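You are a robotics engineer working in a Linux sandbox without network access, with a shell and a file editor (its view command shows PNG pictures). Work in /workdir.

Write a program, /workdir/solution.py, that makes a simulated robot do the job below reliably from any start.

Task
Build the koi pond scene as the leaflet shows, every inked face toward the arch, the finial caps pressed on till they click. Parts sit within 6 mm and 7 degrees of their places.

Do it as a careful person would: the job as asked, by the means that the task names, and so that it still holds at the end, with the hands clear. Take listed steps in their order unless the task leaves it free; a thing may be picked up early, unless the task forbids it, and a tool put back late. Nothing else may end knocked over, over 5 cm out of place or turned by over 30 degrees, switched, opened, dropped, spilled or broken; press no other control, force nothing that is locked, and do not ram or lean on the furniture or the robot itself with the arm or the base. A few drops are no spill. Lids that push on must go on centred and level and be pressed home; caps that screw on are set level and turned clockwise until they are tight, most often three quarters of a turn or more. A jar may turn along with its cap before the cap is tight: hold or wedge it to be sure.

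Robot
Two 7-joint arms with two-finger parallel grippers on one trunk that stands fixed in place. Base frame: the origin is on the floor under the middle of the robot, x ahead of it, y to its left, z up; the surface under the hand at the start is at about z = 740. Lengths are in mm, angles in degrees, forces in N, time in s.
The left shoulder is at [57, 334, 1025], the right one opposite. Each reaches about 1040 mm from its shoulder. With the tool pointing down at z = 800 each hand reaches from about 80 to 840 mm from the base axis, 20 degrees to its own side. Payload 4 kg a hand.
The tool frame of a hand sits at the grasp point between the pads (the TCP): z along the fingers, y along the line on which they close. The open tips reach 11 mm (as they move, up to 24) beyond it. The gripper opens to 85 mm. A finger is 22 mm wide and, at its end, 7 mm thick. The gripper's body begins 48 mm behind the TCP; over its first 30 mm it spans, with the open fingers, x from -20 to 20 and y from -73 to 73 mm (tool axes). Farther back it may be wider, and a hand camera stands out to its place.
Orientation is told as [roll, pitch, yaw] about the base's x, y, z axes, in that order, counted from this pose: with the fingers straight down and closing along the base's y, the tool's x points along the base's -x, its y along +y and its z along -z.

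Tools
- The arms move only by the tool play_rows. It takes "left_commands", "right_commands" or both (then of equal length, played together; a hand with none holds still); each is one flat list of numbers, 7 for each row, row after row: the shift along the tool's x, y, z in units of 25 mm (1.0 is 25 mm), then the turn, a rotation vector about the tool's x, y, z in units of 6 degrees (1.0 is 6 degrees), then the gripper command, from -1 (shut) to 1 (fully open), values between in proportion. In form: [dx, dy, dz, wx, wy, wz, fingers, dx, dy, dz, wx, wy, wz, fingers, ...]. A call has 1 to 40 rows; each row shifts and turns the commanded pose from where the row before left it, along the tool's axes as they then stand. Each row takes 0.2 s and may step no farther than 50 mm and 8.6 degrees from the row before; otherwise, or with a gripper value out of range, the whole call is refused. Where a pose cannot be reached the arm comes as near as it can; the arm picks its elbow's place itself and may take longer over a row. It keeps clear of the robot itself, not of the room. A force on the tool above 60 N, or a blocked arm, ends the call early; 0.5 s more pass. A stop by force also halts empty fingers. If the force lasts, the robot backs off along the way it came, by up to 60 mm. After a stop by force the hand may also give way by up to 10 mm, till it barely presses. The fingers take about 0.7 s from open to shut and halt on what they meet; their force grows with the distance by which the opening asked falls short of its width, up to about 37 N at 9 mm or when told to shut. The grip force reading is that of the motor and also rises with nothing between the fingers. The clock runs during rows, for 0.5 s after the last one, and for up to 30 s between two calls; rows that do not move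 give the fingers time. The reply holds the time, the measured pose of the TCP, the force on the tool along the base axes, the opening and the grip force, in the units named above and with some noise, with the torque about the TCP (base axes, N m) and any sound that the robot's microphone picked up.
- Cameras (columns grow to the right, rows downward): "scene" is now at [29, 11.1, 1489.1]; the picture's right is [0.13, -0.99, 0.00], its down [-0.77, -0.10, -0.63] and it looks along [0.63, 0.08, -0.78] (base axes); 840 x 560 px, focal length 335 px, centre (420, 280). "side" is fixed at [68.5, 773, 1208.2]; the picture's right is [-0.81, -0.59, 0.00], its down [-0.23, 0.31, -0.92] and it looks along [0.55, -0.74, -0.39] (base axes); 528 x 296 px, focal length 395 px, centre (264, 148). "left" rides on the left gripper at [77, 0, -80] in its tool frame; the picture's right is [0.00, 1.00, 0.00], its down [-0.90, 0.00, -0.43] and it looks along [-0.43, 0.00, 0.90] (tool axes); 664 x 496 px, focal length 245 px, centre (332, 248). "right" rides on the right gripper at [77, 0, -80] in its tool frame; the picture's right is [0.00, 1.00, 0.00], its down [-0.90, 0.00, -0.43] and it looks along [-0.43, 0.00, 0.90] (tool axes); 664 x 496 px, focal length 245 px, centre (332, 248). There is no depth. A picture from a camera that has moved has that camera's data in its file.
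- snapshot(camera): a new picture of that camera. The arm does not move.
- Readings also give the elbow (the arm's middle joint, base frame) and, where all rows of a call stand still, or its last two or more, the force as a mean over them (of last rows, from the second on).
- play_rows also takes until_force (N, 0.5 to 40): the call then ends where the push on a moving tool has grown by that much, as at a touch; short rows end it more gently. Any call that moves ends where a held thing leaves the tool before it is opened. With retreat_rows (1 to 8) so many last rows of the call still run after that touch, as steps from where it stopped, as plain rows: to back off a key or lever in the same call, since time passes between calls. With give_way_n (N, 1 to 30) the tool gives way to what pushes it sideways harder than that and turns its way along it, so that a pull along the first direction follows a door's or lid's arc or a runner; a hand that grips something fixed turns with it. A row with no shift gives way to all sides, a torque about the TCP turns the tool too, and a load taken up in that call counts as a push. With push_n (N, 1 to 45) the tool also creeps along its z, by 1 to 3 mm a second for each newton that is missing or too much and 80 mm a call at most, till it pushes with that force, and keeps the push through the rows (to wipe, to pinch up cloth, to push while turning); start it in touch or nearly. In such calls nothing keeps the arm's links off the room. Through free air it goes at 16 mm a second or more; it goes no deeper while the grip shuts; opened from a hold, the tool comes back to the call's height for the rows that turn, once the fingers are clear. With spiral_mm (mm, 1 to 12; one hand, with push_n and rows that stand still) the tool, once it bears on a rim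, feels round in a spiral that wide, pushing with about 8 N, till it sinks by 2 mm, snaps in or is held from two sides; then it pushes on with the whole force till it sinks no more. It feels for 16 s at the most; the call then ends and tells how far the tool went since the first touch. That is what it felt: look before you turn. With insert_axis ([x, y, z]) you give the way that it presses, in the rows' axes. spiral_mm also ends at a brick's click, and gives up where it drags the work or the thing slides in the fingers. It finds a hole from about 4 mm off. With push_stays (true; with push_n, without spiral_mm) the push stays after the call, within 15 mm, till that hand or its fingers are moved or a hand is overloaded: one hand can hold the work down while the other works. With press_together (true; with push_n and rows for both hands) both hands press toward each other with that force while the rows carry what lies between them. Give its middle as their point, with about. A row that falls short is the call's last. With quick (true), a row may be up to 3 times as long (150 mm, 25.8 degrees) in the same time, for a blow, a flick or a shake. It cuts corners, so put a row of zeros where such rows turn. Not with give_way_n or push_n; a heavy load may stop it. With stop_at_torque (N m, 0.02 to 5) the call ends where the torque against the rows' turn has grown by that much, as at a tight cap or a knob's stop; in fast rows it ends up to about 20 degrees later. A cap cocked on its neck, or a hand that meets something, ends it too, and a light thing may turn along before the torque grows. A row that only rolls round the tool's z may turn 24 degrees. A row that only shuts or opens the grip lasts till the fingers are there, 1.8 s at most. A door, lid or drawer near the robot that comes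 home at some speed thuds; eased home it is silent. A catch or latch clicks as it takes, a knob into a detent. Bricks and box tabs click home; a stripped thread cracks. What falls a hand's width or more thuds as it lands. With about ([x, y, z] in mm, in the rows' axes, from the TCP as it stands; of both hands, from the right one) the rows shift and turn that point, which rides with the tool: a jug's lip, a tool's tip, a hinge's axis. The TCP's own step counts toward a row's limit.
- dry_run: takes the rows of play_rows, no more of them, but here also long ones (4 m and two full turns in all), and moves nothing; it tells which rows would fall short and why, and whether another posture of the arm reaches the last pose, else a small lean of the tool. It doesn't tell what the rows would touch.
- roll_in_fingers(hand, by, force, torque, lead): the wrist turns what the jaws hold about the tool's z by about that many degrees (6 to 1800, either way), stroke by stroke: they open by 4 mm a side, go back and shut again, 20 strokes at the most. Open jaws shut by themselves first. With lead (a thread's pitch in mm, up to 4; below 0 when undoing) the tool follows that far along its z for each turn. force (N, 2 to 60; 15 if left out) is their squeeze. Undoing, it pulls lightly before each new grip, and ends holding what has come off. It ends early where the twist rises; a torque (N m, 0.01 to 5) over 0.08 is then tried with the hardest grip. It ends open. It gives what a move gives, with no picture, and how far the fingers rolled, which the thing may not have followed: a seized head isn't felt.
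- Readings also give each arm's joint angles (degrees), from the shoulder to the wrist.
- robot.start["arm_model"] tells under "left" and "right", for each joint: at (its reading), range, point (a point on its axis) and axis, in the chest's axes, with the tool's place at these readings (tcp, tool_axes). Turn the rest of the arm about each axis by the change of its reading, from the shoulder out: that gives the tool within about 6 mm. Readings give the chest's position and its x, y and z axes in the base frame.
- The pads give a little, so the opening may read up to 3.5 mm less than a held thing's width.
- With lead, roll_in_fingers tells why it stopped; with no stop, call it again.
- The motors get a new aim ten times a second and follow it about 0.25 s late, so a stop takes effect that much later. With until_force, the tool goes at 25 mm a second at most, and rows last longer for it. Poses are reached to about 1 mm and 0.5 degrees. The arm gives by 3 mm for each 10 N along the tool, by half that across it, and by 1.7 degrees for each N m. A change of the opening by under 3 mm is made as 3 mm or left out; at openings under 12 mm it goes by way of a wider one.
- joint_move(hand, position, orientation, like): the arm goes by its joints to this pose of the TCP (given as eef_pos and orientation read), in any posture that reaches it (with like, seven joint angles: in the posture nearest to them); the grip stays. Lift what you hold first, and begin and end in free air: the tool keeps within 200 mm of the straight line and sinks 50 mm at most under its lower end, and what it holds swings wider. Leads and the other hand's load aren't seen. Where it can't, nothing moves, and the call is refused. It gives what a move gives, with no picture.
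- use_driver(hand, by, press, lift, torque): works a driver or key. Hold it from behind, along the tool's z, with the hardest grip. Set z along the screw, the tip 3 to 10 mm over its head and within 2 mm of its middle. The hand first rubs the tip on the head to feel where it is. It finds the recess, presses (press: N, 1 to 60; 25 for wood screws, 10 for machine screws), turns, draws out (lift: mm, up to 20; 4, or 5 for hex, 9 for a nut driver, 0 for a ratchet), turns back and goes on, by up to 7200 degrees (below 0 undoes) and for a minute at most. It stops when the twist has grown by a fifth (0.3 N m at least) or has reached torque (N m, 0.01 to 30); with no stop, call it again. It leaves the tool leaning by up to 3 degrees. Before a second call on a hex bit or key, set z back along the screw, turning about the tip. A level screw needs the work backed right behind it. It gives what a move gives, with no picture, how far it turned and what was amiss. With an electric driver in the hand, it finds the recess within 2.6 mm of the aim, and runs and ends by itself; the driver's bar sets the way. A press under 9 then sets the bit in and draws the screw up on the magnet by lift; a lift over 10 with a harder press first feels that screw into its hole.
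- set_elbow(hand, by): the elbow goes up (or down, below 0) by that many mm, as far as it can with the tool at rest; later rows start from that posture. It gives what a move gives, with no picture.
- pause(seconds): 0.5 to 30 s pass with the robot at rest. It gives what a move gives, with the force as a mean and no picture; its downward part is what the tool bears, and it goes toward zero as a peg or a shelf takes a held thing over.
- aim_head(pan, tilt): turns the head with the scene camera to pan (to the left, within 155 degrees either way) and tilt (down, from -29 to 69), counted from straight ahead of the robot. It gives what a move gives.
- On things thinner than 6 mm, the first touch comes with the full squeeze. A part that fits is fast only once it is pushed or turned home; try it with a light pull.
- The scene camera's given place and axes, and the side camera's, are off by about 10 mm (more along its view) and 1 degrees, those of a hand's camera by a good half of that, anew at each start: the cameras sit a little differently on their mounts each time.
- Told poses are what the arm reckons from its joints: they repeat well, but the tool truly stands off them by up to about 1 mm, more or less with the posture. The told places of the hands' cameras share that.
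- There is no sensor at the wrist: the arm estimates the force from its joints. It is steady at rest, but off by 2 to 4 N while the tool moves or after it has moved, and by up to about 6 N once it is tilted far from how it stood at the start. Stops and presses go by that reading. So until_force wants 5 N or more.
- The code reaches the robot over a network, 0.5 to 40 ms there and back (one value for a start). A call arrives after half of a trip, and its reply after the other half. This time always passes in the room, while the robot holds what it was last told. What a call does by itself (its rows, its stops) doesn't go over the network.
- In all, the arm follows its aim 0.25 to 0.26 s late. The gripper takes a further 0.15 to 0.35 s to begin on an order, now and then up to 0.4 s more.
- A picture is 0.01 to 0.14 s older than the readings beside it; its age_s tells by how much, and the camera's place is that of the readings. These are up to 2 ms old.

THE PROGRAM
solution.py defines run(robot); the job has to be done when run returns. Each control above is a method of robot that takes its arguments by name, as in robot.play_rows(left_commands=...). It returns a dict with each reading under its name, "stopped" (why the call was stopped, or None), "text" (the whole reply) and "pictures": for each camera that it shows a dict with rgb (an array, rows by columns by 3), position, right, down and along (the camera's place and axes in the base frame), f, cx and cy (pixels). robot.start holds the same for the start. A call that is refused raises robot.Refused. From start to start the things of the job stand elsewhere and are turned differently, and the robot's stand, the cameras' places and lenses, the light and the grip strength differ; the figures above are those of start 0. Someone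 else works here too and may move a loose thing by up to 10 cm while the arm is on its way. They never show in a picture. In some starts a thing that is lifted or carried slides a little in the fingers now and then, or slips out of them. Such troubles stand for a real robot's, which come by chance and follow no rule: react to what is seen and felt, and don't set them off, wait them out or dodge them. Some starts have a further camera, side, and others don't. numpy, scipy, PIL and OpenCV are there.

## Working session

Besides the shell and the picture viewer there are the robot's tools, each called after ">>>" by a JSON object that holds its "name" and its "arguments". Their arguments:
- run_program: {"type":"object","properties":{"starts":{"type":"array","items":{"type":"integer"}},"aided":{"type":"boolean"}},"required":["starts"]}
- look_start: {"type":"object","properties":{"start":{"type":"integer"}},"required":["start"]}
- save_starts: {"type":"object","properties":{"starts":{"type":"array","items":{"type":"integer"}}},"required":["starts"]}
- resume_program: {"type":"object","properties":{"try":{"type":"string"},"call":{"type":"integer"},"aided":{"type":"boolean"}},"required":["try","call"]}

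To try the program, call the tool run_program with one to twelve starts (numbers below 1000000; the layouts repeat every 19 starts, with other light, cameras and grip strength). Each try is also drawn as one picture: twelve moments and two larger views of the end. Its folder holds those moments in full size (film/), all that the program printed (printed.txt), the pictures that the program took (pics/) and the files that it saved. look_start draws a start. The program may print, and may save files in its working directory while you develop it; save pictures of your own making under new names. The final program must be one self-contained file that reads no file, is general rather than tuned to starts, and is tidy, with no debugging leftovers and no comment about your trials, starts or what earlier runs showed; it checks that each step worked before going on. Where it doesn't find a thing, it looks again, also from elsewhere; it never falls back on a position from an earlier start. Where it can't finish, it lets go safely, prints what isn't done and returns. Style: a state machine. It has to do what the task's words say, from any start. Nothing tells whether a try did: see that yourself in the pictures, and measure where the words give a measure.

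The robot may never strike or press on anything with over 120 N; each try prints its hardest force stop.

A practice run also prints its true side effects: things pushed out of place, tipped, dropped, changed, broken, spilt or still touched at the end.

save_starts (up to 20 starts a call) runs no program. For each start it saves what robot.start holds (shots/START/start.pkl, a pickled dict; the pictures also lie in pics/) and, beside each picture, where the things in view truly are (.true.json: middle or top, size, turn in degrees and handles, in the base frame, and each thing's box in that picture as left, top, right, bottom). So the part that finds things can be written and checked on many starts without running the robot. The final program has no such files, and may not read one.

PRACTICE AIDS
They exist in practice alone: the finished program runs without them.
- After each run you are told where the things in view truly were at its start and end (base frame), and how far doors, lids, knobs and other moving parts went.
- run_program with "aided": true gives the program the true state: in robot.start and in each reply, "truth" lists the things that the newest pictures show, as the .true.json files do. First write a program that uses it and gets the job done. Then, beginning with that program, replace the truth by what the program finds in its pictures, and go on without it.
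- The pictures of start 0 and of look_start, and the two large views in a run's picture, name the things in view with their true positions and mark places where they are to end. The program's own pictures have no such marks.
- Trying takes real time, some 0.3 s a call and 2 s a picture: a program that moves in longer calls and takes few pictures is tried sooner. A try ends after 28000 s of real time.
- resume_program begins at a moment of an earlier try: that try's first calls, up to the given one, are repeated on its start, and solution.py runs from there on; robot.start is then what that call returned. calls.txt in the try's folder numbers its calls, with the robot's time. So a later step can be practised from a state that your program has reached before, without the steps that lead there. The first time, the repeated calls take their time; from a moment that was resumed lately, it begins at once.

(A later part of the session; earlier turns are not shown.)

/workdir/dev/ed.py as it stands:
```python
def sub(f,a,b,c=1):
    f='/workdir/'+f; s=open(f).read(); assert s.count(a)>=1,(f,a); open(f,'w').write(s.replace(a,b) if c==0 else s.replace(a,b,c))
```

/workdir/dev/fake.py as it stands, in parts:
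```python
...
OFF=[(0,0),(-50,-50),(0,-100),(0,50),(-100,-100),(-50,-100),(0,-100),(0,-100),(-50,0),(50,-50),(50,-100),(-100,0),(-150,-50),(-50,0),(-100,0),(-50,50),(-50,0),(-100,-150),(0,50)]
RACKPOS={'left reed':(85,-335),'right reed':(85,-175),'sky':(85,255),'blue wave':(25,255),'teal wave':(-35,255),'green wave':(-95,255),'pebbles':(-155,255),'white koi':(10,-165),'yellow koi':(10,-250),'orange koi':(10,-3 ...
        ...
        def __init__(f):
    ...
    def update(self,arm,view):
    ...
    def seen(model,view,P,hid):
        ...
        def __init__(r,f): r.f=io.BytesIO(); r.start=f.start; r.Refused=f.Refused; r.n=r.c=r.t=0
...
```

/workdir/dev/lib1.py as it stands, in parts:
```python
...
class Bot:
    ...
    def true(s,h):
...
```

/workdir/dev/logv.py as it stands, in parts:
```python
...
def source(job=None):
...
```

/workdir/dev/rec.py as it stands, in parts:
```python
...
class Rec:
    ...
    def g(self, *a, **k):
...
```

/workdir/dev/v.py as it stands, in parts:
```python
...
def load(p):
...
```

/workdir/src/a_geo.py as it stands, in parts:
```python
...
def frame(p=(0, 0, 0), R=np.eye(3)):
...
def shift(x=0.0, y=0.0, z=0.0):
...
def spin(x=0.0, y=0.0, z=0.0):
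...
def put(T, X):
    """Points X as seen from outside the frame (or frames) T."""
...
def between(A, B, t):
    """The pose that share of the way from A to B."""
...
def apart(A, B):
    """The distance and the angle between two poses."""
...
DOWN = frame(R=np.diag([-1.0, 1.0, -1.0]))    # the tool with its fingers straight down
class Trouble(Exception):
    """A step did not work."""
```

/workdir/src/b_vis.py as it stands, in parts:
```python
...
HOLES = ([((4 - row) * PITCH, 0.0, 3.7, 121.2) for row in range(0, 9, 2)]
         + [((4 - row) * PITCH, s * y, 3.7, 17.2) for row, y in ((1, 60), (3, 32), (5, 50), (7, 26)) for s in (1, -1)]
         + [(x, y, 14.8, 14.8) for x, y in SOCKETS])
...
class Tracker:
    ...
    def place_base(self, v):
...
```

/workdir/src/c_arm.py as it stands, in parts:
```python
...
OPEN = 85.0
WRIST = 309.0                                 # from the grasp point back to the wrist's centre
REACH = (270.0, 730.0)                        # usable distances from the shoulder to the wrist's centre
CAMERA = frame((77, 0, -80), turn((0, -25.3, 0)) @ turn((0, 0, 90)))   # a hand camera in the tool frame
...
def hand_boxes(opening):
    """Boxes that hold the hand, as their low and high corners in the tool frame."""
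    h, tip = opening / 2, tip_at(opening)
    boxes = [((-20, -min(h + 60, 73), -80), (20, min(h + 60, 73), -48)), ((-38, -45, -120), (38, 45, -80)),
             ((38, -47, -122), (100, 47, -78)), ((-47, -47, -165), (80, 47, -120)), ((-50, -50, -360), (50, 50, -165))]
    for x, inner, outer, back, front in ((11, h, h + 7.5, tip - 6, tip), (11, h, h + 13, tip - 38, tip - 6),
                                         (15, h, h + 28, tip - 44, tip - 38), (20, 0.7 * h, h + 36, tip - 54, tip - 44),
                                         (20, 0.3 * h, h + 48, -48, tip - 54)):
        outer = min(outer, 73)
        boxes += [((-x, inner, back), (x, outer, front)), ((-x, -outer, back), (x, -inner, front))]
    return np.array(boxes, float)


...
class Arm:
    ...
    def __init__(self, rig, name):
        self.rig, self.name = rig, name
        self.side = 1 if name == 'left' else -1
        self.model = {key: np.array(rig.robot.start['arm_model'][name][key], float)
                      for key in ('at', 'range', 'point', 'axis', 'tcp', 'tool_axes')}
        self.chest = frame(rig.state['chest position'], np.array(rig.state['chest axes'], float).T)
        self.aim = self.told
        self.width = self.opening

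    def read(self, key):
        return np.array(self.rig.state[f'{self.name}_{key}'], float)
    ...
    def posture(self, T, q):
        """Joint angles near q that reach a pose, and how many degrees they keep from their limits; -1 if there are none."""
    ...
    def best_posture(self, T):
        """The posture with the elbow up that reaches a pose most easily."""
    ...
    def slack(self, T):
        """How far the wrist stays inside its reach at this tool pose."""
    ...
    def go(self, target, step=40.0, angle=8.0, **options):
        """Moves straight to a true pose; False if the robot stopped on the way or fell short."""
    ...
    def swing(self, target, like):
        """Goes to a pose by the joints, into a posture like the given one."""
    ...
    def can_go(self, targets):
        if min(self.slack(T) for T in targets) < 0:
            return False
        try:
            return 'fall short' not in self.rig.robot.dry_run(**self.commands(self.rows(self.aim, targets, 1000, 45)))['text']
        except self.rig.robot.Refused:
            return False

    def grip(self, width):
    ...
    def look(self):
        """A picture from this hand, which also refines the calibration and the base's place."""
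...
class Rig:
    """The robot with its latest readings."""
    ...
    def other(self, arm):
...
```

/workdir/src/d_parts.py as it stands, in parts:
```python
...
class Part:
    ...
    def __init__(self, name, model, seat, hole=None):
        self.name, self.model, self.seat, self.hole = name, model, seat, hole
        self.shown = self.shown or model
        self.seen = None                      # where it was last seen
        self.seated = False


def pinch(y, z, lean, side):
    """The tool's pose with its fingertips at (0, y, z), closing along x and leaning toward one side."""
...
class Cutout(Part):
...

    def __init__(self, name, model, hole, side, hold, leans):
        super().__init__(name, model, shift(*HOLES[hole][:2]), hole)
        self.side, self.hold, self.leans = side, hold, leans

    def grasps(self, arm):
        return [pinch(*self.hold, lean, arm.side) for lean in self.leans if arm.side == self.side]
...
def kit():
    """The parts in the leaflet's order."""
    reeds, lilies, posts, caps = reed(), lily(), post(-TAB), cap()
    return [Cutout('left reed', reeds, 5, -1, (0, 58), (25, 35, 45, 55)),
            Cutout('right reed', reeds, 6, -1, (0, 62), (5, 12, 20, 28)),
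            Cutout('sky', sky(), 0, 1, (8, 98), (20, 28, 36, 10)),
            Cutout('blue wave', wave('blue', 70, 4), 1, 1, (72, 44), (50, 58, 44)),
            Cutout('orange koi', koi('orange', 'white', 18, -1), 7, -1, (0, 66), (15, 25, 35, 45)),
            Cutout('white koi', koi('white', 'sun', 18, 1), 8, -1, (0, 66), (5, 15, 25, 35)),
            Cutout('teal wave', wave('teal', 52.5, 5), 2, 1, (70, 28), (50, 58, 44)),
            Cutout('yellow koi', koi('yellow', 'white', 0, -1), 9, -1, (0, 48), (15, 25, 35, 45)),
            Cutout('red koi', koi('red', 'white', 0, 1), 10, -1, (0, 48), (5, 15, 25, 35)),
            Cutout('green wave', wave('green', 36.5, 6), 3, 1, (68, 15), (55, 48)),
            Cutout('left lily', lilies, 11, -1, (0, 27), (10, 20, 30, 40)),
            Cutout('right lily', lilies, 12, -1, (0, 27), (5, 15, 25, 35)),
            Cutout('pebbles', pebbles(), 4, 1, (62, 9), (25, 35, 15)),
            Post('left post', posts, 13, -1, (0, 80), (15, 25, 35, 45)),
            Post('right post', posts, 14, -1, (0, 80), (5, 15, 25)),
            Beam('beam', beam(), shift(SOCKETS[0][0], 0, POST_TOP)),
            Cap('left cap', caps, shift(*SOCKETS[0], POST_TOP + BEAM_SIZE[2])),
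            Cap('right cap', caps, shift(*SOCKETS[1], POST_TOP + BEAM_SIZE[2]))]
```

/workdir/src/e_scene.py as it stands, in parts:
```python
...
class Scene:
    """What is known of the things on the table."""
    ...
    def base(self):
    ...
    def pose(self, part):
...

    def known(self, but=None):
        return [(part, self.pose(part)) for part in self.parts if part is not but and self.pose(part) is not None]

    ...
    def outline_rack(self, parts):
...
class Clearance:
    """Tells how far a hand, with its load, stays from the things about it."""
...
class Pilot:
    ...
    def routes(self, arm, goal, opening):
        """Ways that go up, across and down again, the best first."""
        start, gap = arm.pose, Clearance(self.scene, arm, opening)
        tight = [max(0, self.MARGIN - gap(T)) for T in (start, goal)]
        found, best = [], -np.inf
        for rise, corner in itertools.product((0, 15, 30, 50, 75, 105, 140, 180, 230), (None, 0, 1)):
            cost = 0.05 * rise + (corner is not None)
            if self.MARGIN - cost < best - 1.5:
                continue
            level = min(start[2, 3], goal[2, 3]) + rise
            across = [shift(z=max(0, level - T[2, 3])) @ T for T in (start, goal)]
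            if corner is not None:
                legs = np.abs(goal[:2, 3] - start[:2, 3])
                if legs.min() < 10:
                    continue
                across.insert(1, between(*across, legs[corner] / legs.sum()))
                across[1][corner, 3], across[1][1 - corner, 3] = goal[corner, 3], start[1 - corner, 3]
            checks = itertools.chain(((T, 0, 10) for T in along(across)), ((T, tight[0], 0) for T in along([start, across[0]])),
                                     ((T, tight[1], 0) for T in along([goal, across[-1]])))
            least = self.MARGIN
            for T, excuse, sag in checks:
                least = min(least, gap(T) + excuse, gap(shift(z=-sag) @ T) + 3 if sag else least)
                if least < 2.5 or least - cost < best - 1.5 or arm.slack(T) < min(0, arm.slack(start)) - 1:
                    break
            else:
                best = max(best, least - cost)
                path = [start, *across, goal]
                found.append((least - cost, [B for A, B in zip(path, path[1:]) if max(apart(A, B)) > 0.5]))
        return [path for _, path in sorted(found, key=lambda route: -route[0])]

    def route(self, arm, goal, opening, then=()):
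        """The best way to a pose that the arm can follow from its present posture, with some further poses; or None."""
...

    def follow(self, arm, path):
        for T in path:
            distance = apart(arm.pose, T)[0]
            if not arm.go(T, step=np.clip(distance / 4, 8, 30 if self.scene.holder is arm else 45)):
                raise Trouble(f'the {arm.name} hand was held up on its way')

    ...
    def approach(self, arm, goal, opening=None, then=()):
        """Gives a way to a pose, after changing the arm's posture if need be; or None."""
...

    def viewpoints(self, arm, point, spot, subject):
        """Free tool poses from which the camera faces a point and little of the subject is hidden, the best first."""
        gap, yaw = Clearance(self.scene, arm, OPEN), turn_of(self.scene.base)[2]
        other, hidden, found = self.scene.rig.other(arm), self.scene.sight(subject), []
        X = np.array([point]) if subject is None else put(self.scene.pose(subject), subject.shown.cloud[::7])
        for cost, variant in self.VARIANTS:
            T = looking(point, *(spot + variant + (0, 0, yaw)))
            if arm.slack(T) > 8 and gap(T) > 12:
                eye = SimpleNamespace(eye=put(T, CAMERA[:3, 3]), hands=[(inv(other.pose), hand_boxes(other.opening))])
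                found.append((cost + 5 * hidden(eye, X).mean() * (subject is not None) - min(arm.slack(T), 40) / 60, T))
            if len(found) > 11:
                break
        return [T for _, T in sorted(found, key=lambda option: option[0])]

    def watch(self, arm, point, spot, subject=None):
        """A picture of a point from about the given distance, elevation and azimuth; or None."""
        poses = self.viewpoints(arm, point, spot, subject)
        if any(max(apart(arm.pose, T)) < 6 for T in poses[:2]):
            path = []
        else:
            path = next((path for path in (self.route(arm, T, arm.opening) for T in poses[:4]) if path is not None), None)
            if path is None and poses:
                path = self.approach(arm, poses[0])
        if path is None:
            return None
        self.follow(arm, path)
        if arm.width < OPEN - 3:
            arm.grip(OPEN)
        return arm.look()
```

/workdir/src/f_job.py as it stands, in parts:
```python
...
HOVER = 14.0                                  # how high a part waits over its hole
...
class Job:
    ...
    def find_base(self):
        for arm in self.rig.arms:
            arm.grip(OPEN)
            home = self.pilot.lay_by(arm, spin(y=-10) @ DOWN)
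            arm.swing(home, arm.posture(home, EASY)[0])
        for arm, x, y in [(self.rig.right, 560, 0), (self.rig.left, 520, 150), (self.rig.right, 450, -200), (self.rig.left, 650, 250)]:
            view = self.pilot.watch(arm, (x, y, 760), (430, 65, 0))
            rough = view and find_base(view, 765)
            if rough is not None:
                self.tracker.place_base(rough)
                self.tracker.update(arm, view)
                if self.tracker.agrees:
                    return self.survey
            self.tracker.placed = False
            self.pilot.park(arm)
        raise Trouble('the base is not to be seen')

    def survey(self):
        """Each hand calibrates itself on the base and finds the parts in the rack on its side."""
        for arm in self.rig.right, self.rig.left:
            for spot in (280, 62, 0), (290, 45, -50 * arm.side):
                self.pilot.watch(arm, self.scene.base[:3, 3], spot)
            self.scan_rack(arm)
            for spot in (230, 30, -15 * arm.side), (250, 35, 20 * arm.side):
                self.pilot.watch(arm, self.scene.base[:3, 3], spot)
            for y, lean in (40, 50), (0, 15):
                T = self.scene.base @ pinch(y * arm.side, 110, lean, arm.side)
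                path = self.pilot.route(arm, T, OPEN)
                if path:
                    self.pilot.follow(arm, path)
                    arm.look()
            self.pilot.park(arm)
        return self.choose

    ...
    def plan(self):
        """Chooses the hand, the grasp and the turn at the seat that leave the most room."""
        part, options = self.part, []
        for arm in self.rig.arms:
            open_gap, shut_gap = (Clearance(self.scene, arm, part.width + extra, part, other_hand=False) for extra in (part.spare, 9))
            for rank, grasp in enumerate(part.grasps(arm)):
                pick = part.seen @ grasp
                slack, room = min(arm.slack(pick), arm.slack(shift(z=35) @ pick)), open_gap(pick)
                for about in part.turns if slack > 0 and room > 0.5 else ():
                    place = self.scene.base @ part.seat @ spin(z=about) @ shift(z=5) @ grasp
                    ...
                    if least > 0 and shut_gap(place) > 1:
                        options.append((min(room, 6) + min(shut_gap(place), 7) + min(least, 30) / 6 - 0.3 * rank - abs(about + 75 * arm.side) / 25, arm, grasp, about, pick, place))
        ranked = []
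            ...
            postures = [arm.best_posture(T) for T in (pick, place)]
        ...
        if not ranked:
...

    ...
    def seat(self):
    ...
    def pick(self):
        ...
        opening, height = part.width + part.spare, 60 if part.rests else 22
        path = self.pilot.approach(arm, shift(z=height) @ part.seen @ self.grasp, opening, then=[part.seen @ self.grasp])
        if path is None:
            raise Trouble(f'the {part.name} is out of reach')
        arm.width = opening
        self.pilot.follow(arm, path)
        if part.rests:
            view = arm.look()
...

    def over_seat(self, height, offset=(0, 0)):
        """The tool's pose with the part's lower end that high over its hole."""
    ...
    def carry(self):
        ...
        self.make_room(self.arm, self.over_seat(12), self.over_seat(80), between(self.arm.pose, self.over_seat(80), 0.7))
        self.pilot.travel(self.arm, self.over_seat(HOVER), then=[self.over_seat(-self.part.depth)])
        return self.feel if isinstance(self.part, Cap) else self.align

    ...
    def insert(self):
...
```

View /workdir/start0/pics/000_scene.png

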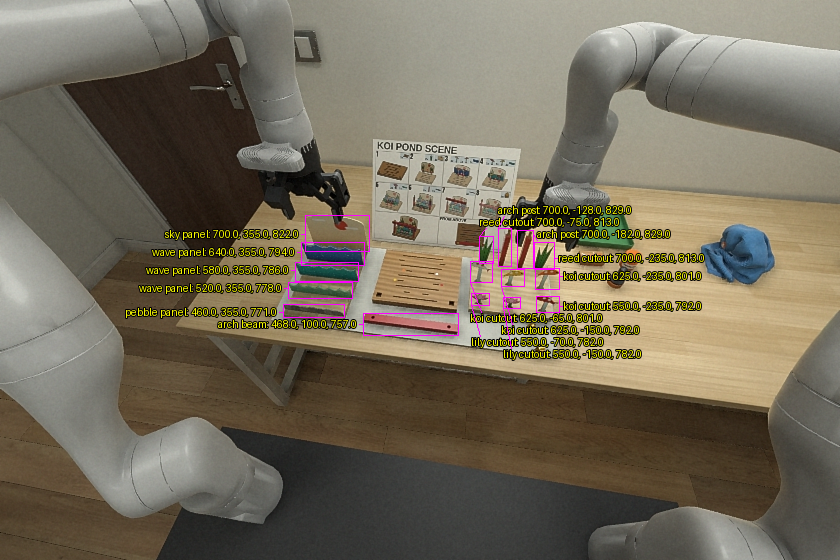

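```bash
cd /workdir; cat > tmp/e1.py <<'EOF'
from ed import sub
sub('src/c_arm.py','''    boxes = [((-20, -min(h + 60, 73), -80), (20, min(h + 60, 73), -48)), ((-38, -45, -120), (38, 45, -80)),
             ((38, -47, -122), (100, 47, -78)), ((-47, -47, -165), (80, 47, -120)), ((-50, -50, -360), (50, 50, -165))]
    for x, inner, outer, back, front in ((11, h, h + 7.5, tip - 6, tip), (11, h, h + 13, tip - 38, tip - 6),
                                         (15, h, h + 28, tip - 44, tip - 38), (20, 0.7 * h, h + 36, tip - 54, tip - 44),
                                         (20, 0.3 * h, h + 48, -48, tip - 54)):
''','''    boxes = [((-20, -40, -80), (20, 40, -48)), ((-38, -45, -120), (38, 45, -80)), ((38, -47, -122), (100, 47, -78)),
             ((-47, -47, -165), (80, 47, -120)), ((-50, -50, -360), (50, 50, -165))]
    for x, inner, outer, back, front in ((11, h, h + 7.5, tip - 38, tip), (7.5, h, h + 13, tip - 38, tip - 4),
                                         (15, h, h + 28, tip - 44, tip - 38), (20, 0.7 * h, h + 36, tip - 54, tip - 44),
                                         (20, 0.5 * h, h + 41, tip - 65, tip - 54), (20, 0.3 * h, h + 48, tip - 77, tip - 65),
                                         (20, 0, 62 + 0.26 * h, -80, tip - 77)):
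''')
sub('src/c_arm.py','REACH = (270.0, 730.0) ','REACH = (270.0, 734.0) ')
sub('src/c_arm.py','''        self.width = self.opening

''','''        self.width = self.opening             # the opening that is asked for

''')
s=open('/workdir/src/e_scene.py').read()
a=s.index('    def follow(self, arm, path):'); b=s.index('    def viewpoints(')
s=s[:a]+'''    def reach(self, arm, goals, opening, then=()):
        """Goes to the first of some poses to which there is a way; False if there is none."""
        for _ in range(3):
            path = next((path for path in (self.route(arm, T, opening, then) for T in goals) if path is not None), None)
            if path is None:
                break
            if self.scene.holder is not arm and opening < arm.width:
                arm.width = opening
            for T in path:
                step = np.clip(apart(arm.pose, T)[0] / 4, 8, 30 if self.scene.holder is arm else 45)
                arrived = arm.go(T, step=step)
                self.scene.check_hold()
                if not arrived:
                    break
            else:
                return True
        return False

    def lay_by(self, arm, orientation=spin(y=-10) @ DOWN):
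        """A pose high on the arm's own side, with the tool turned as given."""
        x, y, z = self.scene.base[:3, 3] if self.scene.rig.tracker.placed else (600, 0, 770)
        T = frame((0, 0, z + 320), orientation[:3, :3])
        T[:2, 3] = (np.clip(x - 200, 330, 420), arm.side * max(380, arm.side * y + 300)) - put(T, (0, 0, -WRIST / 3))[:2]
        return T

    def unwind(self, arm, goal):
        """Rises into free air and takes up a posture from which a pose is easy to reach."""
        like, ease = arm.best_posture(goal)
        home, now = self.lay_by(arm), arm.pose
        if now[2, 3] < home[2, 3] - 70:
            turns = [between(now, home, t) for t in (0, 0.3, 0.6, 1)]
            above = [frame((*now[:2, 3], home[2, 3] - 60), T[:3, :3]) for T in turns]
            if not self.reach(arm, [self.lay_by(arm, T) for T in turns] + above, arm.opening):
                return False
        done = ease > 2 and arm.swing(self.lay_by(arm, goal), arm.posture(self.lay_by(arm, goal), like)[0])
        self.scene.check_hold()
        return done

    def park(self, arm):
        """Takes a free hand out of the way; False if it is there already or cannot go."""
        home = self.lay_by(arm)
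        if self.scene.holder is arm or apart(arm.pose, home)[0] < 40:
            return False
        return self.reach(arm, [home], arm.opening) or self.unwind(arm, home)

    def travel(self, arm, goals, opening=None, then=()):
        """Like reach, but if need be the other hand makes way and the arm changes its posture."""
        opening = arm.opening if opening is None else opening
        steps = (lambda: True, lambda: self.park(self.scene.rig.other(arm)), lambda: self.unwind(arm, goals[0]))
        return bool(goals) and any(step() and self.reach(arm, goals, opening, then) for step in steps)

'''+s[b:]
a=s.index('        poses = self.viewpoints(arm, point, spot, subject)')
s=s[:a]+'''        poses = self.viewpoints(arm, point, spot, subject)
        if not any(max(apart(arm.pose, T)) < 6 for T in poses[:2]) and not self.travel(arm, poses[:5]):
            return None
        if arm.width < OPEN - 3:
            arm.grip(OPEN)
        return arm.look()


'''
s=s.replace('''    def known(self, but=None):''','''    def check_hold(self):
        if self.held is not None and self.holder.opening < max(self.held.width - 4, 1):
            part = self.held
            part.seen, part.fell = None, self.pose(part)[:3, 3]
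            self.held = self.holder = None
            raise Trouble(f'the {part.name} slipped out')

    def known(self, but=None):''')
s=s.replace("arm.slack(T) < min(0, arm.slack(start)) - 1","arm.slack(T) < min(0, arm.slack(start)) - 2")
open('/workdir/src/e_scene.py','w').write(s)
sub('src/c_arm.py','if min(self.slack(T) for T in targets) < 0:','if min(self.slack(T) for T in targets) < -2:')
sub('src/d_parts.py','''        self.seated = False
''','''        self.fell = None                      # where it slipped out of the fingers
        self.seated = False
''')
# finer leans
s=open('/workdir/src/d_parts.py').read()
s=s.replace('''    def __init__(self, name, model, hole, side, hold, leans):
        super().__init__(name, model, shift(*HOLES[hole][:2]), hole)
        self.side, self.hold, self.leans = side, hold, leans
''','''    def __init__(self, name, model, hole, side, hold, leans):
        """It is held at the point `hold` of its face; the tool's lean lies between two, the first of them the better."""
        super().__init__(name, model, shift(*HOLES[hole][:2]), hole)
        self.side, self.hold, self.leans = side, hold, np.linspace(*leans, abs(leans[1] - leans[0]) // 4 + 1)
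''')
for a,b in [('(25, 35, 45, 55)','(25, 57)'),('(5, 12, 20, 28)','(4, 32)'),('(20, 28, 36, 10)','(20, 44)'),('(50, 58, 44)','(46, 62)'),('(15, 25, 35, 45)','(12, 48)'),('(5, 15, 25, 35)','(4, 36)'),('(55, 48)','(56, 44)'),('(10, 20, 30, 40)','(8, 40)'),('(25, 35, 15)','(24, 40)'),('(5, 15, 25))','(4, 28))')]:
    assert a in s,a; s=s.replace(a,b)
open('/workdir/src/d_parts.py','w').write(s)

sub('src/f_job.py','''            home = self.pilot.lay_by(arm, spin(y=-10) @ DOWN)''','''            home = self.pilot.lay_by(arm)''')
sub('src/f_job.py','''                T = self.scene.base @ pinch(y * arm.side, 110, lean, arm.side)
                path = self.pilot.route(arm, T, OPEN)
                if path:
                    self.pilot.follow(arm, path)
                    arm.look()''','''                if self.pilot.reach(arm, [self.scene.base @ pinch(y * arm.side, 110, lean, arm.side)], OPEN):
                    arm.look()''')
sub('src/f_job.py','''        path = self.pilot.approach(arm, shift(z=height) @ part.seen @ self.grasp, opening, then=[part.seen @ self.grasp])
        if path is None:
            raise Trouble(f'the {part.name} is out of reach')
        arm.width = opening
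        self.pilot.follow(arm, path)
''','''        if not self.pilot.travel(arm, [shift(z=height) @ part.seen @ self.grasp], opening, then=[part.seen @ self.grasp]):
            raise Trouble(f'the {part.name} is out of reach')
        if abs(arm.opening - opening) > 2:
            arm.grip(opening)
''')
sub('src/f_job.py','''        self.pilot.travel(self.arm, self.over_seat(HOVER), then=[self.over_seat(-self.part.depth)])
''','''        if not self.pilot.travel(self.arm, [self.over_seat(HOVER)], then=[self.over_seat(-self.part.depth)]):
            raise Trouble(f'there is no way to the seat of the {self.part.name}')
''')
sub('src/f_job.py',"- 0.3 * rank -","- 0.12 * rank -")
EOF
PYTHONPATH=dev python tmp/e1.py; cd dev; export OMP_NUM_THREADS=1 OPENBLAS_NUM_THREADS=1; (python fake.py 0,9,17 & python fake.py 3,12,10; wait)
```

```text
0 0 t 611 real 61 swings 2 noroute 3 | there is no way to hold the blue wave | there is no way to hold the blue wave | there is no way to hold the blue wave | there is no way to hold the blue wave | there is no way to hold the green wave | there is no way to hold the green wave | there is no way to hold the green wave | there is no way to hold the green wave | Not done: blue wave, green wave | 
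3 0 t 577 real 62 swings 1 noroute 20 | there is no way to hold the blue wave | there is no way to hold the blue wave | there is no way to hold the blue wave | there is no way to hold the blue wave | there is no way to hold the green wave | there is no way to hold the green wave | there is no way to hold the green wave | there is no way to hold the green wave | there is no way to hold the right cap | there is no way to hold the right cap | there is no way to hold the right cap | there is no way to hold the right cap | Not done: blue wave, green wave, right cap | 
9 0 t 586 real 55 swings 2 noroute 8 | there is no way to hold the blue wave | there is no way to hold the blue wave | there is no way to hold the blue wave | there is no way to hold the blue wave | there is no way to hold the green wave | there is no way to hold the green wave | there is no way to hold the green wave | there is no way to hold the green wave | there is no way to hold the right cap | there is no way to hold the right cap | there is no way to hold the right cap | there is no way to hold the right cap | Not done: blue wave, green wave, right cap | 
12 0 t 630 real 70 swings 1 noroute 15 | there is no way to hold the blue wave | there is no way to hold the blue wave | there is no way to hold the blue wave | there is no way to hold the blue wave | there is no way to hold the green wave | there is no way to hold the green wave | there is no way to hold the green wave | there is no way to hold the green wave | Not done: blue wave, green wave | 
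10 0 t 631 real 61 swings 4 noroute 10 | there is no way to hold the blue wave | there is no way to hold the blue wave | there is no way to hold the blue wave | there is no way to hold the blue wave | there is no way to hold the green wave | there is no way to hold the green wave | there is no way to hold the green wave | there is no way to hold the green wave | Not done: blue wave, green wave | 
17 0 t 645 real 87 swings 6 noroute 23 | there is no way to hold the blue wave | there is no way to hold the blue wave | there is no way to hold the blue wave | there is no way to hold the blue wave | there is no way to hold the green wave | there is no way to hold the green wave | there is no way to hold the green wave | there is no way to hold the green wave | the left cap is out of reach | the left cap is out of reach | the left cap is out of reach | the left cap is out of reach | Not done: blue wave, green wave, left cap | 
```

```bash
cd /workdir; cat dev/gp.py dev/g.py; cat > dev/gp2.py <<'EOF'
import sys, pickle, types
from logv import *
from fake import RACKPOS
ns={}; exec(compile(source(),'sol','exec'),ns); g=types.SimpleNamespace(**ns); globals().update({k:ns[k] for k in 'put shift spin inv pinch Clearance'.split()})
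st=pickle.load(open('/workdir/shots/0/start.pkl','rb')); rig=g.Rig(types.SimpleNamespace(start=st)); sc=g.Scene(rig); rig.tracker.place_base(np.array([615,100,769,0.])); B=sc.base
for p in sc.parts:
    if p.name in RACKPOS: p.seen=B@shift(*RACKPOS[p.name],-3)
for side in 1,-1: sc.outline_rack([p for p in sc.parts if getattr(p,'side',0)==side])
extra=eval(sys.argv[1]) if len(sys.argv)>1 else {}
for p in sc.parts[:15]:
    arm=rig.left if p.side>0 else rig.right
    A,Z=(Clearance(sc,arm,p.width+e,p,other_hand=False) for e in (p.spare,9))
    if not extra or p.name in extra:
      for hold in extra.get(p.name,[p.hold]):
        leans=p.leans if not extra else range(0,70,5)
        print('%-10s'%p.name,hold,' '.join('%d:%.0f/%.0f'%(l,A(p.seen@pinch(*hold,l,arm.side)),Z(B@p.seat@shift(z=5)@pinch(*hold,l,arm.side))) for l in leans))
    p.seated=True
EOF
cd dev; python gp2.py; python gp2.py "{'blue wave':[(72,44),(72,52),(0,55),(0,50),(40,55),(-40,55),(76,35)],'green wave':[(68,15),(72,20),(0,24),(0,20),(76,12),(60,22)]}"
```

```text
from g import *
from lib0 import ori
cl=np.array([-1.094,-0.193,0.087,0.157,0.241,0.119])
out=[]
for i,ax in ((0,1),(3,1),(1,0)):
    d=pickle.load(open('../runs/005_start0/gv_left_%02d.pkl'%i,'rb')); p=d['pictures']['left']; s=d['state']
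    t=np.array(s['right_eef_pos']); R=ori(*s['right_orientation'])
    eu=R[:,ax]; ev=R[:,2]; S=4
    # plane through the near face
    n=np.cross(eu,ev); n*=np.sign((np.array(p['position'])-t)@n)
    im=rect(p,t+n*(8 if ax==1 else 0)-eu*(80 if ax==1 else 60)-ev*200,eu,ev,160*S,240*S,S,cl)
    im=(np.clip((im/255.)**.5,0,1)*255).astype(np.uint8).copy()
    for u in range(0,161,10):
        for v in range(0,241,10): cv2.circle(im,(u*S,v*S),2 if (v!=200 and u!=(80 if ax==1 else 60)) else 3,(255,0,255) if (v!=200 and u!=(80 if ax==1 else 60)) else (255,255,0),-1)
    out.append(im)
save(grid(out,3),'a')
import pickle, glob, numpy as np, cv2
from scipy.spatial.transform import Rotation as Rot
from scipy.optimize import least_squares
from scipy.ndimage import map_coordinates, gaussian_filter
from v import *
def camR(p):
    R=np.array([p['right'],p['down'],p['along']],float).T
    u,_,vt=np.linalg.svd(R); return u@vt
def cam(p,c=np.zeros(6)):
    R=camR(p); return np.array(p['position'])+R@c[:3], R@Rot.from_rotvec(c[3:6],degrees=True).as_matrix()
def proj(p,X,c=np.zeros(6)):
    t,R=cam(p,c); q=(np.asarray(X,float)-t)@R
    return np.stack([p['cx']+p['f']*q[...,0]/q[...,2],p['cy']+p['f']*q[...,1]/q[...,2]],-1)
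def rect(p,o,eu,ev,nu,nv,s,c=np.zeros(6)):
    u,v=np.meshgrid(np.arange(nu)/s,np.arange(nv)/s)
    X=np.array(o,float)+u[...,None]*np.array(eu)+v[...,None]*np.array(ev)
    q=(proj(p,X,c)-0.5).astype(np.float32)
    return cv2.remap(p['rgb'],q[...,0],q[...,1],cv2.INTER_CUBIC)
left reed  (0, 58) 25:30/30 29:30/30 33:30/30 37:30/30 41:30/30 45:30/30 49:30/30 53:30/30 57:30/30
right reed (0, 62) 4:22/30 8:18/30 12:12/30 16:6/30 20:0/30 24:-6/30 28:-12/30 32:-13/30
sky        (8, 98) 20:30/25 24:30/25 28:30/24 32:30/24 36:30/22 40:30/19 44:30/15
blue wave  (72, 44) 46:30/-2 50:30/-2 54:30/-2 58:30/-1 62:30/-1
orange koi (0, 66) 12:30/6 16:30/4 20:30/2 24:30/2 28:30/2 32:30/1 36:30/-1 40:30/-4 44:30/-7 48:30/-8
white koi  (0, 66) 4:30/4 8:30/4 12:25/3 16:20/2 20:14/1 24:10/-0 28:7/-1 32:7/-1 36:4/-2
teal wave  (70, 28) 46:21/3 50:20/4 54:20/7 58:19/9 62:19/11
yellow koi (0, 48) 12:6/4 16:4/4 20:4/4 24:3/3 28:3/2 32:3/0 36:3/-1 40:4/-2 44:4/-4 48:6/-5
red koi    (0, 48) 4:30/4 8:30/4 12:30/4 16:30/4 20:30/4 24:30/4 28:30/4 32:30/4 36:30/4
green wave (68, 15) 56:7/-2 52:7/-2 48:8/-2 44:8/-1
left lily  (0, 27) 8:26/1 12:25/1 16:25/1 20:24/1 24:23/2 28:22/2 32:22/2 36:21/2 40:20/1
right lily (0, 27) 4:27/1 8:26/0 12:25/0 16:25/-0 20:24/-0 24:23/-0 28:22/-0 32:22/-1 36:21/-1
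pebbles    (62, 9) 24:5/9 28:4/8 32:4/7 36:3/7 40:3/7
left post  (0, 80) 12:30/30 16:30/30 20:30/30 24:30/30 28:30/30 32:30/30 36:30/30 40:30/30 44:30/30 48:30/30
right post (0, 80) 4:30/30 8:30/30 12:30/30 16:30/30 20:30/30 24:30/30 28:30/30
blue wave  (72, 44) 0:30/-5 5:30/-5 10:30/-5 15:30/-5 20:30/-5 25:30/-5 30:30/-5 35:30/-3 40:30/-2 45:30/-2 50:30/-2 55:30/-2 60:30/-1 65:30/-1
blue wave  (72, 52) 0:30/-5 5:30/-5 10:30/-5 15:30/-5 20:30/-5 25:30/-4 30:30/-3 35:30/-2 40:30/-2 45:30/-2 50:30/-2 55:30/-2 60:30/-2 65:30/-2
blue wave  (0, 55) 0:30/-5 5:30/-5 10:30/-5 15:30/-5 20:30/-6 25:30/-6 30:30/-6 35:30/-6 40:28/-7 45:24/-10 50:21/-12 55:18/-13 60:15/-13 65:12/-12
blue wave  (0, 50) 0:30/-5 5:30/-6 10:30/-6 15:30/-6 20:30/-6 25:30/-6 30:30/-6 35:28/-7 40:24/-11 45:20/-13 50:17/-13 55:15/-13 60:12/-13 65:10/-12
blue wave  (40, 55) 0:30/-5 5:30/-5 10:30/-5 15:30/-5 20:30/-5 25:30/-5 30:30/-5 35:30/-5 40:27/-5 45:24/-5 50:21/-5 55:18/-5 60:15/-5 65:13/-5
blue wave  (-40, 55) 0:30/-5 5:30/-5 10:30/-5 15:30/-6 20:30/-6 25:30/-6 30:30/-6 35:30/-8 40:30/-12 45:27/-13 50:23/-12 55:19/-13 60:15/-13 65:11/-15
blue wave  (76, 35) 0:30/-5 5:29/-5 10:29/-6 15:28/-5 20:28/-5 25:28/-5 30:28/-3 35:28/-0 40:28/0 45:28/1 50:28/1 55:27/2 60:26/2 65:25/3
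green wave (68, 15) 0:16/-2 5:15/-2 10:14/-2 15:13/-2 20:12/-2 25:11/-2 30:10/-2 35:9/-2 40:9/-2 45:8/-2 50:8/-2 55:7/-2 60:6/-2 65:5/-1
green wave (72, 20) 0:21/-2 5:20/-2 10:19/-2 15:18/-2 20:17/-2 25:16/-2 30:15/-2 35:15/-2 40:14/-1 45:13/-1 50:12/-1 55:11/-0 60:11/0 65:10/1
green wave (0, 24) 0:25/9 5:24/8 10:23/5 15:22/2 20:21/-0 25:20/-3 30:19/-4 35:18/-4 40:18/-5 45:17/-5 50:16/-5 55:15/-5 60:13/-5 65:11/-5
green wave (0, 20) 0:21/8 5:20/6 10:19/3 15:18/-1 20:17/-3 25:16/-4 30:15/-4 35:15/-5 40:14/-5 45:13/-5 50:12/-5 55:11/-5 60:11/-5 65:7/-8
green wave (76, 12) 0:13/-2 5:12/-2 10:12/-2 15:12/-2 20:11/-1 25:11/1 30:10/2 35:9/3 40:8/3 45:7/4 50:7/4 55:6/4 60:5/4 65:4/4
green wave (60, 22) 0:23/-2 5:22/-2 10:21/-2 15:20/-2 20:19/-2 25:18/-2 30:17/-2 35:17/-2 40:16/-2 45:15/-2 50:14/-2 55:13/-2 60:13/-2 65:12/-2
```

```bash
cd /workdir; ls shots | tr '\n' ' '; ls shots/0 shots/0/pics; python - <<'EOF'
import json,glob,sys
sys.path.insert(0,'dev')
from fake import OFF
for s in range(19):
    seen={}
    for f in glob.glob('shots/%d/**/*.true.json'%s,recursive=True):
        d=json.load(open(f)); L=d if isinstance(d,list) else d.get('things',d)
        for t in L:
            if 'cap' in t['name'] or 'beam' in t['name']:
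                k=t.get('middle') or t.get('top'); seen[tuple(k)]=t
    if s==0: print(list(seen.values()))
    print(s,[(t['name'][-4:],round(k[0]-615-OFF[s][0]),round(k[1]-100-OFF[s][1]),k[2],t.get('turn'),t.get('size')) for k,t in seen.items()])
EOF
```

```text
0 1 10 11 12 13 14 15 16 17 18 2 3 4 5 6 7 8 9 shots/0:
pics
start.pkl

shots/0/pics:
000_left.json
000_left.png
000_left.true.json
000_right.json
000_right.png
000_right.true.json
000_scene.json
000_scene.png
000_scene.true.json
000_side.json
000_side.png
000_side.true.jsonTraceback (most recent call last):
  File "<stdin>", line 10, in <module>
TypeError: 'NoneType' object is not iterable
```

```bash
cd /workdir; ls runs runs/011*; cat runs/011*/notes.txt | cut -c1-200 | tail -60
```

```text
runs:
002_start0
003_start0
004_start0
005_start0
005_start19
006_start0
007_start0
008_start0
008_start12
008_start17
008_start9
009_start0
010_start0
011_start0
012_start0
013_start0
014_start0
015_start0
015_start12
015_start17
015_start9

runs/011_start0:
calls.txt
ck101.pkl
ck115.pkl
ck120.pkl
ck126.pkl
ck133.pkl
ck155.pkl
ck159.pkl
ck169.pkl
ck176.pkl
ck197.pkl
ck203.pkl
ck209.pkl
ck213.pkl
ck88.pkl
ck94.pkl
film
film.png
log.pkl
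notes.txt
pics
printed.txt
solution.py
 143  166.9     match cap 1 0.16 [ -91.87 -327.79  -10.3   -69.29   69.27   69.29]
 143  166.9     match cap 1 0.13 [ -77.39 -146.12  -10.3    78.09   63.13  -78.09]
 143  166.9     match cap 1 0.20 [-41.62 294.21 -10.3   69.24  69.31 -69.24]
 143  166.9     match cap 1 0.06 [ 31.6  425.03 -10.3   58.4   75.58 -58.4 ]
 143  166.9     match cap 1 0.30 [  95.46 -105.24  -10.3   126.9     0.83 -126.9 ]
 143  166.9 LOCATE beam  real 221
 147  171.8   look right #9 251 263 [615.26  99.77 768.26  -0.01] err [0.26 0.47 0.26] q [ 26  48 -56  83  52  71  89]
 147  171.8     match beam 1 0.61 [-146.73    0.2   -20.02    0.      0.     -0.13]
 147  171.8   plan right about 0 grasp [ 0.   -4.17 28.05] [ 0.    0.17 -0.98] [-0.    0.98  0.17]
 147  171.8 PICK beam  real 228
 151  176.5   look right #10 192 214 [615.17  99.85 768.27  -0.01] err [0.57 0.33 0.35] q [ 21  52 -41  79  32  53  24]
 151  176.5     match beam 1 0.87 [-147.04    0.04  -20.03    0.      0.     -0.06]
 151  176.5     match beam 2 0.87 [-147.      0.03  -20.03    0.      0.     -0.07]
 153  179.5     play_rows right {'until_force': 12} None [] F [-1.1, 0.3, -0.3] op 37.0 z 776.7 q [ 22  57 -38  82  34  45  23]
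 154  181.0     grip right 0 22.1 37.1
 155  182.5 CARRY beam [ -70.06   -0.02 -111.67    0.13   -0.07    0.11] real 242
 159  187.7 ALIGN beam [ 0.42 -0.68 37.1   0.23 -0.08  0.03] real 248
 161  188.7   look right #11 174 188 [615.39  99.64 768.28  -0.01] err [0.39 0.39 0.34] q [ 20  52 -45  56  28  74  35]
 165  192.0   look left #12 239 264 [615.49  99.62 768.21   0.  ] err [ 1.1  -0.12  1.45] q [ -62   33 -101  136   84   27  117]
 169  196.4   look left #13 216 257 [615.38  99.76 768.14   0.01] err [ 0.48 -0.84  1.49] q [ 40  44 -48  95  70  97  37]
 169  196.4     match beam 3 0.60 [-75.73  -0.53 153.11   0.16  -0.18   0.06]
 169  196.4   gauge slide [ 0.2  -0.04  0.19 -0.08  0.    0.05] at [ 0.27 -0.53 38.11  0.16 -0.18  0.06]
 169  196.4 INSERT beam [ 0.27 -0.53 38.11  0.16 -0.18  0.06] real 267
 172  201.7     play_rows right {'until_force': 6} None [] F [0.1, -0.1, 0.3] op 22.1 z 911.6 q [ 20  54 -43  60  29  70  34]
 174  202.7   look left #14 209 257 [615.39  99.8  768.12   0.01] err [ 0.49 -0.84  1.52] q [ 40  44 -48  95  70  97  37]
 174  202.7     match beam 1 0.48 [-75.13   2.48 115.67  -0.24  -0.18  -0.15]
 174  202.7     match beam 1 0.48 [-75.21   2.33 115.7   -0.23  -0.18  -0.12]
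 174  202.7   gauge slide [ 0.81  1.67 -0.1  -0.17 -0.   -0.13] at [ 0.79  2.33  0.7  -0.23 -0.18 -0.12]
 174  202.7 RELEASE beam [ 0.79  2.33  0.7  -0.23 -0.18 -0.12] real 280
 175  204.5     grip right 31.0 30.7 0.0
 176  206.0 LOCATE left cap  real 285
 184  216.8   look right #15 38 51 [615.36  99.83 768.16   0.  ] err [ 0.25  0.48 -0.09] q [-20  44 -58 112  59  49 110]
 184  216.8     match cap 1 0.80 [-121.5  -300.09  -10.22   34.66   85.07  -34.66]
 184  216.8   plan right about 0 grasp [-15.8   0.   13. ] [1. 0. 0.] [0. 0. 1.]
 184  216.8 PICK left cap  real 298
 186  216.8     no route right [-112.2  -309.18   65.58] slack 208
 189  230.6     joint_move right {} None [] F [0.3, -0.3, -0.2] op 85.1 z 1058.5 q [-44   8 -44  98   6  76 -46]
 193  234.6   look right #16 42 49 [615.43  99.92 768.1    0.01] err [0.37 0.42 0.19] q [ -6  40 -32 100  27  48 -84]
 193  234.6     match cap 1 0.90 [-121.55 -300.01  -10.16   35.62   84.79  -35.62]
 193  234.6     match cap 2 0.90 [-121.92 -300.    -10.13   34.5    85.12  -34.5 ]
 195  237.7     play_rows right {'until_force': 12} None [] F [0.5, -0.8, 0.5] op 27.1 z 773.2 q [ -3  46 -28 103  32  40 -87]
 196  239.7     grip right 0 19.5 36.9
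 197  241.0 CARRY left cap [ -46.77 -396.95 -119.92   34.42   85.21  -34.51] real 333
 203  253.0 ALIGN left cap [-0.53 -0.69 20.68  0.03  0.01  0.05] real 357
 205  254.0   look right #17 0 9 [615.43  99.92 768.1    0.01] err [ 0.19 -0.1  -0.52] q [  70   66   -6   82  108   86 -148]
 209  257.7   look left #18 119 151 [615.21  99.84 768.11   0.07] err [1.28 1.62 0.87] q [ -77   77 -127  129   69   65  162]
 209  257.7     match cap 2 0.52 [-71.06  98.72 152.02   0.13 -17.1   -0.  ]
 209  257.7   gauge slide [  5.19   0.23   0.08   0.09 -17.21   0.01] at [  4.94  -0.28  21.02   0.13 -17.1   -0.  ]
 209  257.7 INSERT left cap [  4.94  -0.28  21.02   0.13 -17.1   -0.  ] real 368
 212  262.8     play_rows right {'until_force': 6} stopped in row 6 (right hand): the force on the tool changed by as much as was asked; the  [] F [0.6, -2.0, 1.2] op 19.5 z 928.1 q [  65   58  -14   
 213  263.9 ALIGN left cap [ 0.32  0.34 21.35  0.06 -0.2  -0.08] real 382
 215  264.9   look right #19 56 76 [615.16  99.53 768.1    0.12] err [-0.01  0.27 -0.37] q [  65   56  -14   83   99   74 -135]
 217  264.9     no route left [-208.08  -33.08  163.45] slack 225
 219  264.9     no route left [-204.58  -29.58  189.23] slack 221
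 221  264.9     no route left [-149.44  -28.21  166.24] slack 152
 223  264.9     no route left [-169.39  260.76  163.45] slack 98
 225  264.9     no route left [-208.08  -33.08  163.45] slack 225
 230  280.7     joint_move left {} None [] F [-1.2, 0.5, -1.1] op 85.1 z 1057.8 q [ -3  12 -34 139  94  70  34]
 232  280.7     no route left [-208.08  -33.08  163.45] slack 225
 232  280.7 RECOVER left cap the free hand cannot see the seat [ 0.43  0.91 21.04  0.04 -0.23 -0.11] real 432
```

```bash
cd /workdir; python - <<'EOF'
import json,glob,sys
sys.path.insert(0,'dev')
from fake import OFF
print(open('shots/0/pics/000_scene.true.json').read()[:1500])
for s in range(19):
    seen={}
    for f in glob.glob('shots/%d/**/*.true.json'%s,recursive=True):
        d=json.load(open(f)); L=d if isinstance(d,list) else d.get('things',d)
        for t in L:
            if 'cap' in t['name'] or 'beam' in t['name']:
                k=t.get('middle') or t.get('top')
                if k: seen[tuple(k)]=t
                elif s<2: print(t)
    print(s,[(t['name'][-4:],round(k[0]-615-OFF[s][0]),round(k[1]-100-OFF[s][1]),k[2],t.get('turn'),t.get('size')) for k,t in seen.items()])
EOF
```

```text
{"time_s": 0.0, "things": [{"name": "sky panel", "centre": [700.0, 355.0, 822.0], "size": [172.0, 3.0, 139.0], "yaw": -90.0, "tilt": 0, "foot_top_z": [752.0, 892.0], "box": [305, 215, 369, 251]}, {"name": "reed cutout", "centre": [700.0, -75.0, 813.0], "size": [35.0, 3.0, 122.0], "yaw": -90.0, "tilt": 0, "foot_top_z": [752.0, 874.0], "box": [479, 236, 493, 263]}, {"name": "reed cutout", "centre": [700.0, -235.0, 813.0], "size": [35.0, 3.0, 122.0], "yaw": -90.0, "tilt": 0, "foot_top_z": [752.0, 874.0], "box": [534, 242, 554, 269]}, {"name": "wave panel", "centre": [640.0, 355.0, 794.0], "size": [172.0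, 3.0, 84.0], "yaw": -90.0, "tilt": 0, "foot_top_z": [752.0, 836.0], "box": [301, 242, 364, 265]}, {"name": "koi cutout", "centre": [625.0, -235.0, 801.0], "size": [58.0, 3.0, 96.0], "yaw": -90.0, "tilt": 0, "foot_top_z": [752.0, 849.0], "box": [535, 268, 559, 289]}, {"name": "koi cutout", "centre": [625.0, -65.0, 801.0], "size": [58.0, 3.0, 96.0], "yaw": -90.0, "tilt": 0, "foot_top_z": [752.0, 849.0], "box": [470, 261, 492, 282]}, {"name": "wave panel", "centre": [580.0, 355.0, 786.0], "size": [172.0, 3.0, 66.0], "yaw": -90.0, "tilt": 0, "foot_top_z": [752.0, 819.0], "box": [295, 262, 358, 281]}, {"name": "koi cutout", "centre": [625.0, -150.0, 792.0], "size": [57.0, 3.0, 78.0], "yaw": -90.0, "tilt": 0, "foot_top_z": [752.0, 831.0], "box": [501, 269, 524, 286]}, {"name": "koi cutout", "centre": [550.0, -235.0, 792.0], "size": [57.0, 3.0, 78.0], "yaw": -90.0, "tilt": 0, "foot_top_
{'name': 'arch beam', 'centre': [468.0, 100.0, 757.0], 'size': [244.0, 22.0, 16.0], 'yaw': -90.0, 'tilt': 0, 'foot_top_z': [749.0, 765.0], 'box': [264, 174, 329, 227]}
{'name': 'arch beam', 'centre': [468.0, 100.0, 757.0], 'size': [244.0, 22.0, 16.0], 'yaw': -90.0, 'tilt': 0, 'foot_top_z': [749.0, 765.0], 'box': [363, 313, 458, 335]}
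{'name': 'arch beam', 'centre': [468.0, 100.0, 757.0], 'size': [244.0, 22.0, 16.0], 'yaw': -90.0, 'tilt': 0, 'foot_top_z': [749.0, 765.0], 'box': [431, 142, 618, 160]}
{'name': 'arch beam', 'centre': [468.0, 100.0, 757.0], 'size': [244.0, 22.0, 16.0], 'yaw': -90.0, 'tilt': 0, 'foot_top_z': [749.0, 765.0], 'box': [152, 173, 303, 188]}
0 []
{'name': 'arch beam', 'centre': [395.0, 5.0, 757.0], 'size': [244.0, 22.0, 16.0], 'yaw': 74.0, 'tilt': 0, 'foot_top_z': [749.0, 765.0], 'box': [284, 175, 363, 216]}
{'name': 'arch beam', 'centre': [395.0, 5.0, 757.0], 'size': [244.0, 22.0, 16.0], 'yaw': 74.0, 'tilt': 0, 'foot_top_z': [749.0, 765.0], 'box': [372, 297, 499, 349]}
{'name': 'arch beam', 'centre': [395.0, 5.0, 757.0], 'size': [244.0, 22.0, 16.0], 'yaw': 74.0, 'tilt': 0, 'foot_top_z': [749.0, 765.0], 'box': [452, 108, 613, 176]}
{'name': 'arch beam', 'centre': [395.0, 5.0, 757.0], 'size': [244.0, 22.0, 16.0], 'yaw': 74.0, 'tilt': 0, 'foot_top_z': [749.0, 765.0], 'box': [138, 126, 303, 190]}
1 []
2 []
3 []
4 []
5 []
6 []
7 []
8 []
9 []
10 []
11 []
12 []
13 []
14 []
15 []
16 []
17 []
18 []
```

```bash
cd /workdir; python - <<'EOF'
import json,glob,sys
sys.path.insert(0,'dev')
from fake import OFF
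names=set()
for s in range(19):
    seen={}
    for f in glob.glob('shots/%d/**/*.true.json'%s,recursive=True):
        for t in json.load(open(f))['things']:
            names.add(t['name'])
            if not any(w in t['name'] for w in ('panel','cutout','post')): seen[tuple(t.get('centre') or t.get('top'))]=t
    print(s,[(t['name'][-4:],round(k[0]-615-OFF[s][0]),round(k[1]-100-OFF[s][1]),k[2],t.get('yaw'),t.get('tilt')) for k,t in seen.items()])
print(names)
EOF
cat runs/014*/printed.txt | tail -20; cat runs/014*/notes.txt | cut -c1-220 | tail -40
```

```text
0 [('beam', -147, 0, 757.0, -90.0, 0)]
1 [('beam', -170, -45, 757.0, 74.0, 0)]
2 [('beam', -147, 0, 757.0, -90.0, 0)]
3 [('beam', -147, 0, 757.0, -90.0, 0)]
4 [('beam', -147, 0, 757.0, -90.0, 0)]
5 [('beam', -147, 0, 757.0, -90.0, 0)]
6 [('beam', -147, 0, 757.0, -90.0, 0)]
7 [('beam', -147, 0, 757.0, -90.0, 0)]
8 [('beam', -172, 26, 757.0, 71.0, 0)]
9 [('beam', -147, 0, 757.0, -90.0, 0)]
10 [('beam', -178, 8, 757.0, -109.0, 0)]
11 [('beam', -147, 0, 757.0, -90.0, 0)]
12 [('beam', -147, 0, 757.0, -90.0, 0)]
13 [('beam', -165, -48, 757.0, 84.0, 0)]
14 [('beam', -177, 26, 757.0, 69.0, 0)]
15 [('beam', -147, 0, 757.0, -90.0, 0)]
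16 [('beam', -147, 0, 757.0, -90.0, 0)]
17 [('beam', -149, -34, 757.0, 91.0, 0)]
18 [('beam', -147, 0, 757.0, -90.0, 0)]
{'koi cutout', 'reed cutout', 'wave panel', 'lily cutout', 'arch beam', 'sky panel', 'pebble panel', 'arch post'}
 298  388.6 push 4 [-0.46  0.45  3.09  0.02 -0.26  0.18] [-0.6 -0.9  7.8] 0
 300  390.3 push 5 [-0.46  0.45  3.09  0.02 -0.26  0.18] [-0.8 -1.   7.7] 0
 302  392.1 push 6 [ 0.06  0.11  3.02 -0.05 -0.36  0.09] [-0.4 -0.9  9.6] 0
 304  393.8 push 7 [ 0.16  0.53  2.82 -0.12 -0.36  0.1 ] [-0.3 -0.9 10.8] 0
 306  395.5 push 8 [ 0.19  0.53  2.85 -0.12 -0.46  0.1 ] [-0.2 -0.9 10.8] 0
 308  397.2 push 9 [ 0.34 -0.28  2.69 -0.15 -0.56  0.11] [-0.7 -1.  12.2] 0
 310  399.0 push 10 [-0.04 -0.31  2.62 -0.25 -0.67  0.12] [-1.1 -0.6 13.6] 0
 312  400.7 push 11 [ 0.51 -0.06  2.52 -0.25 -0.67  0.12] [-1.  -0.8 13.9] 0
 313  401.4     play_rows right {} None ['heard: snap'] F [-0.8, -1.1, 14.0] op 19.5 z 920.8 q [-38  78 -75 114  37   1  48]
 314  402.4 push 12 [-0.07  0.21  1.61 -0.18 -0.66  0.11] [-0.8 -1.2 13.8] 0
 316  404.2 push 13 [-0.26  0.25  1.65 -0.21 -0.76  0.12] [-0.9 -1.1 15.4] 0
 318  405.9 push 14 [-0.26  0.25  1.65 -0.21 -0.76  0.12] [-0.9 -1.1 15.3] 0
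 320  407.6 push 15 [-0.44  0.27  1.58 -0.28 -0.87  0.13] [-0.8 -1.3 16.9] 0
 321  407.6 [('arch post', None), ('arch post', None)] est [539.22   0.51 913.72   1.  ]
 321  407.6 time_s: 407.6
left_eef_pos: [416.8, 359.3, 1057.4]
left_orientation: [-0.2, -10.1, 0.0]
left_wrist_force: [0.4, 0.1, -0.4]
left_mean force: [0.48, 0.13, -0.46]
left_ft_torque: [-0.19, 0.27, 0.11]
left_opening: 85.1
left_grasp_force: 0.1
left_joint angles: [-67.4, 42.6, -111.2, 103.8, 46.6, 86.7, 132.6]
left_elbow: [154.9, 595.0, 1337.9]
right_eef_pos: [533.8, -16.9, 920.7]
right_orientation: [1.0, 70.8, -103.8]
right_wrist_force: [-0.8, -1.3, 16.9]
right_mean force: [-0.83, -1.12, 16.98]
right_ft_torque: [0.28, -0.14, -0.23]
right_opening: 19.5
right_grasp_force: 36.6
right_joint angles: [-37.6, 78.3, -74.8, 114.3, 37.1, 1.0, 48.7]
right_elbow: [379.0, -588.8, 1116.1]
chest position: [-0.4, 0.1, 1024.8]
chest axes: [[1.0, 0.0, 0.0003], [0.0, 1.0, 0.0], [-0.0003, 0.0, 1.0]]
head pan, tilt: [7.5, 50.9]
 322  408.4 RELEASE right cap [ 0.1   0.44  1.54 -0.24 -0.77  0.12] real 289
 323  410.7     grip right 28.4 28.7 0.1
 326  413.0   look right #5 113 124 [615.89 100.11 768.11   0.02] err [ 0.74 -0.13  0.15] q [-38  76 -76 114  36   2  47]
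 327  413.0 [('arch post', None), ('arch post', None)] est [539.93   1.08 912.11   1.  ]
```

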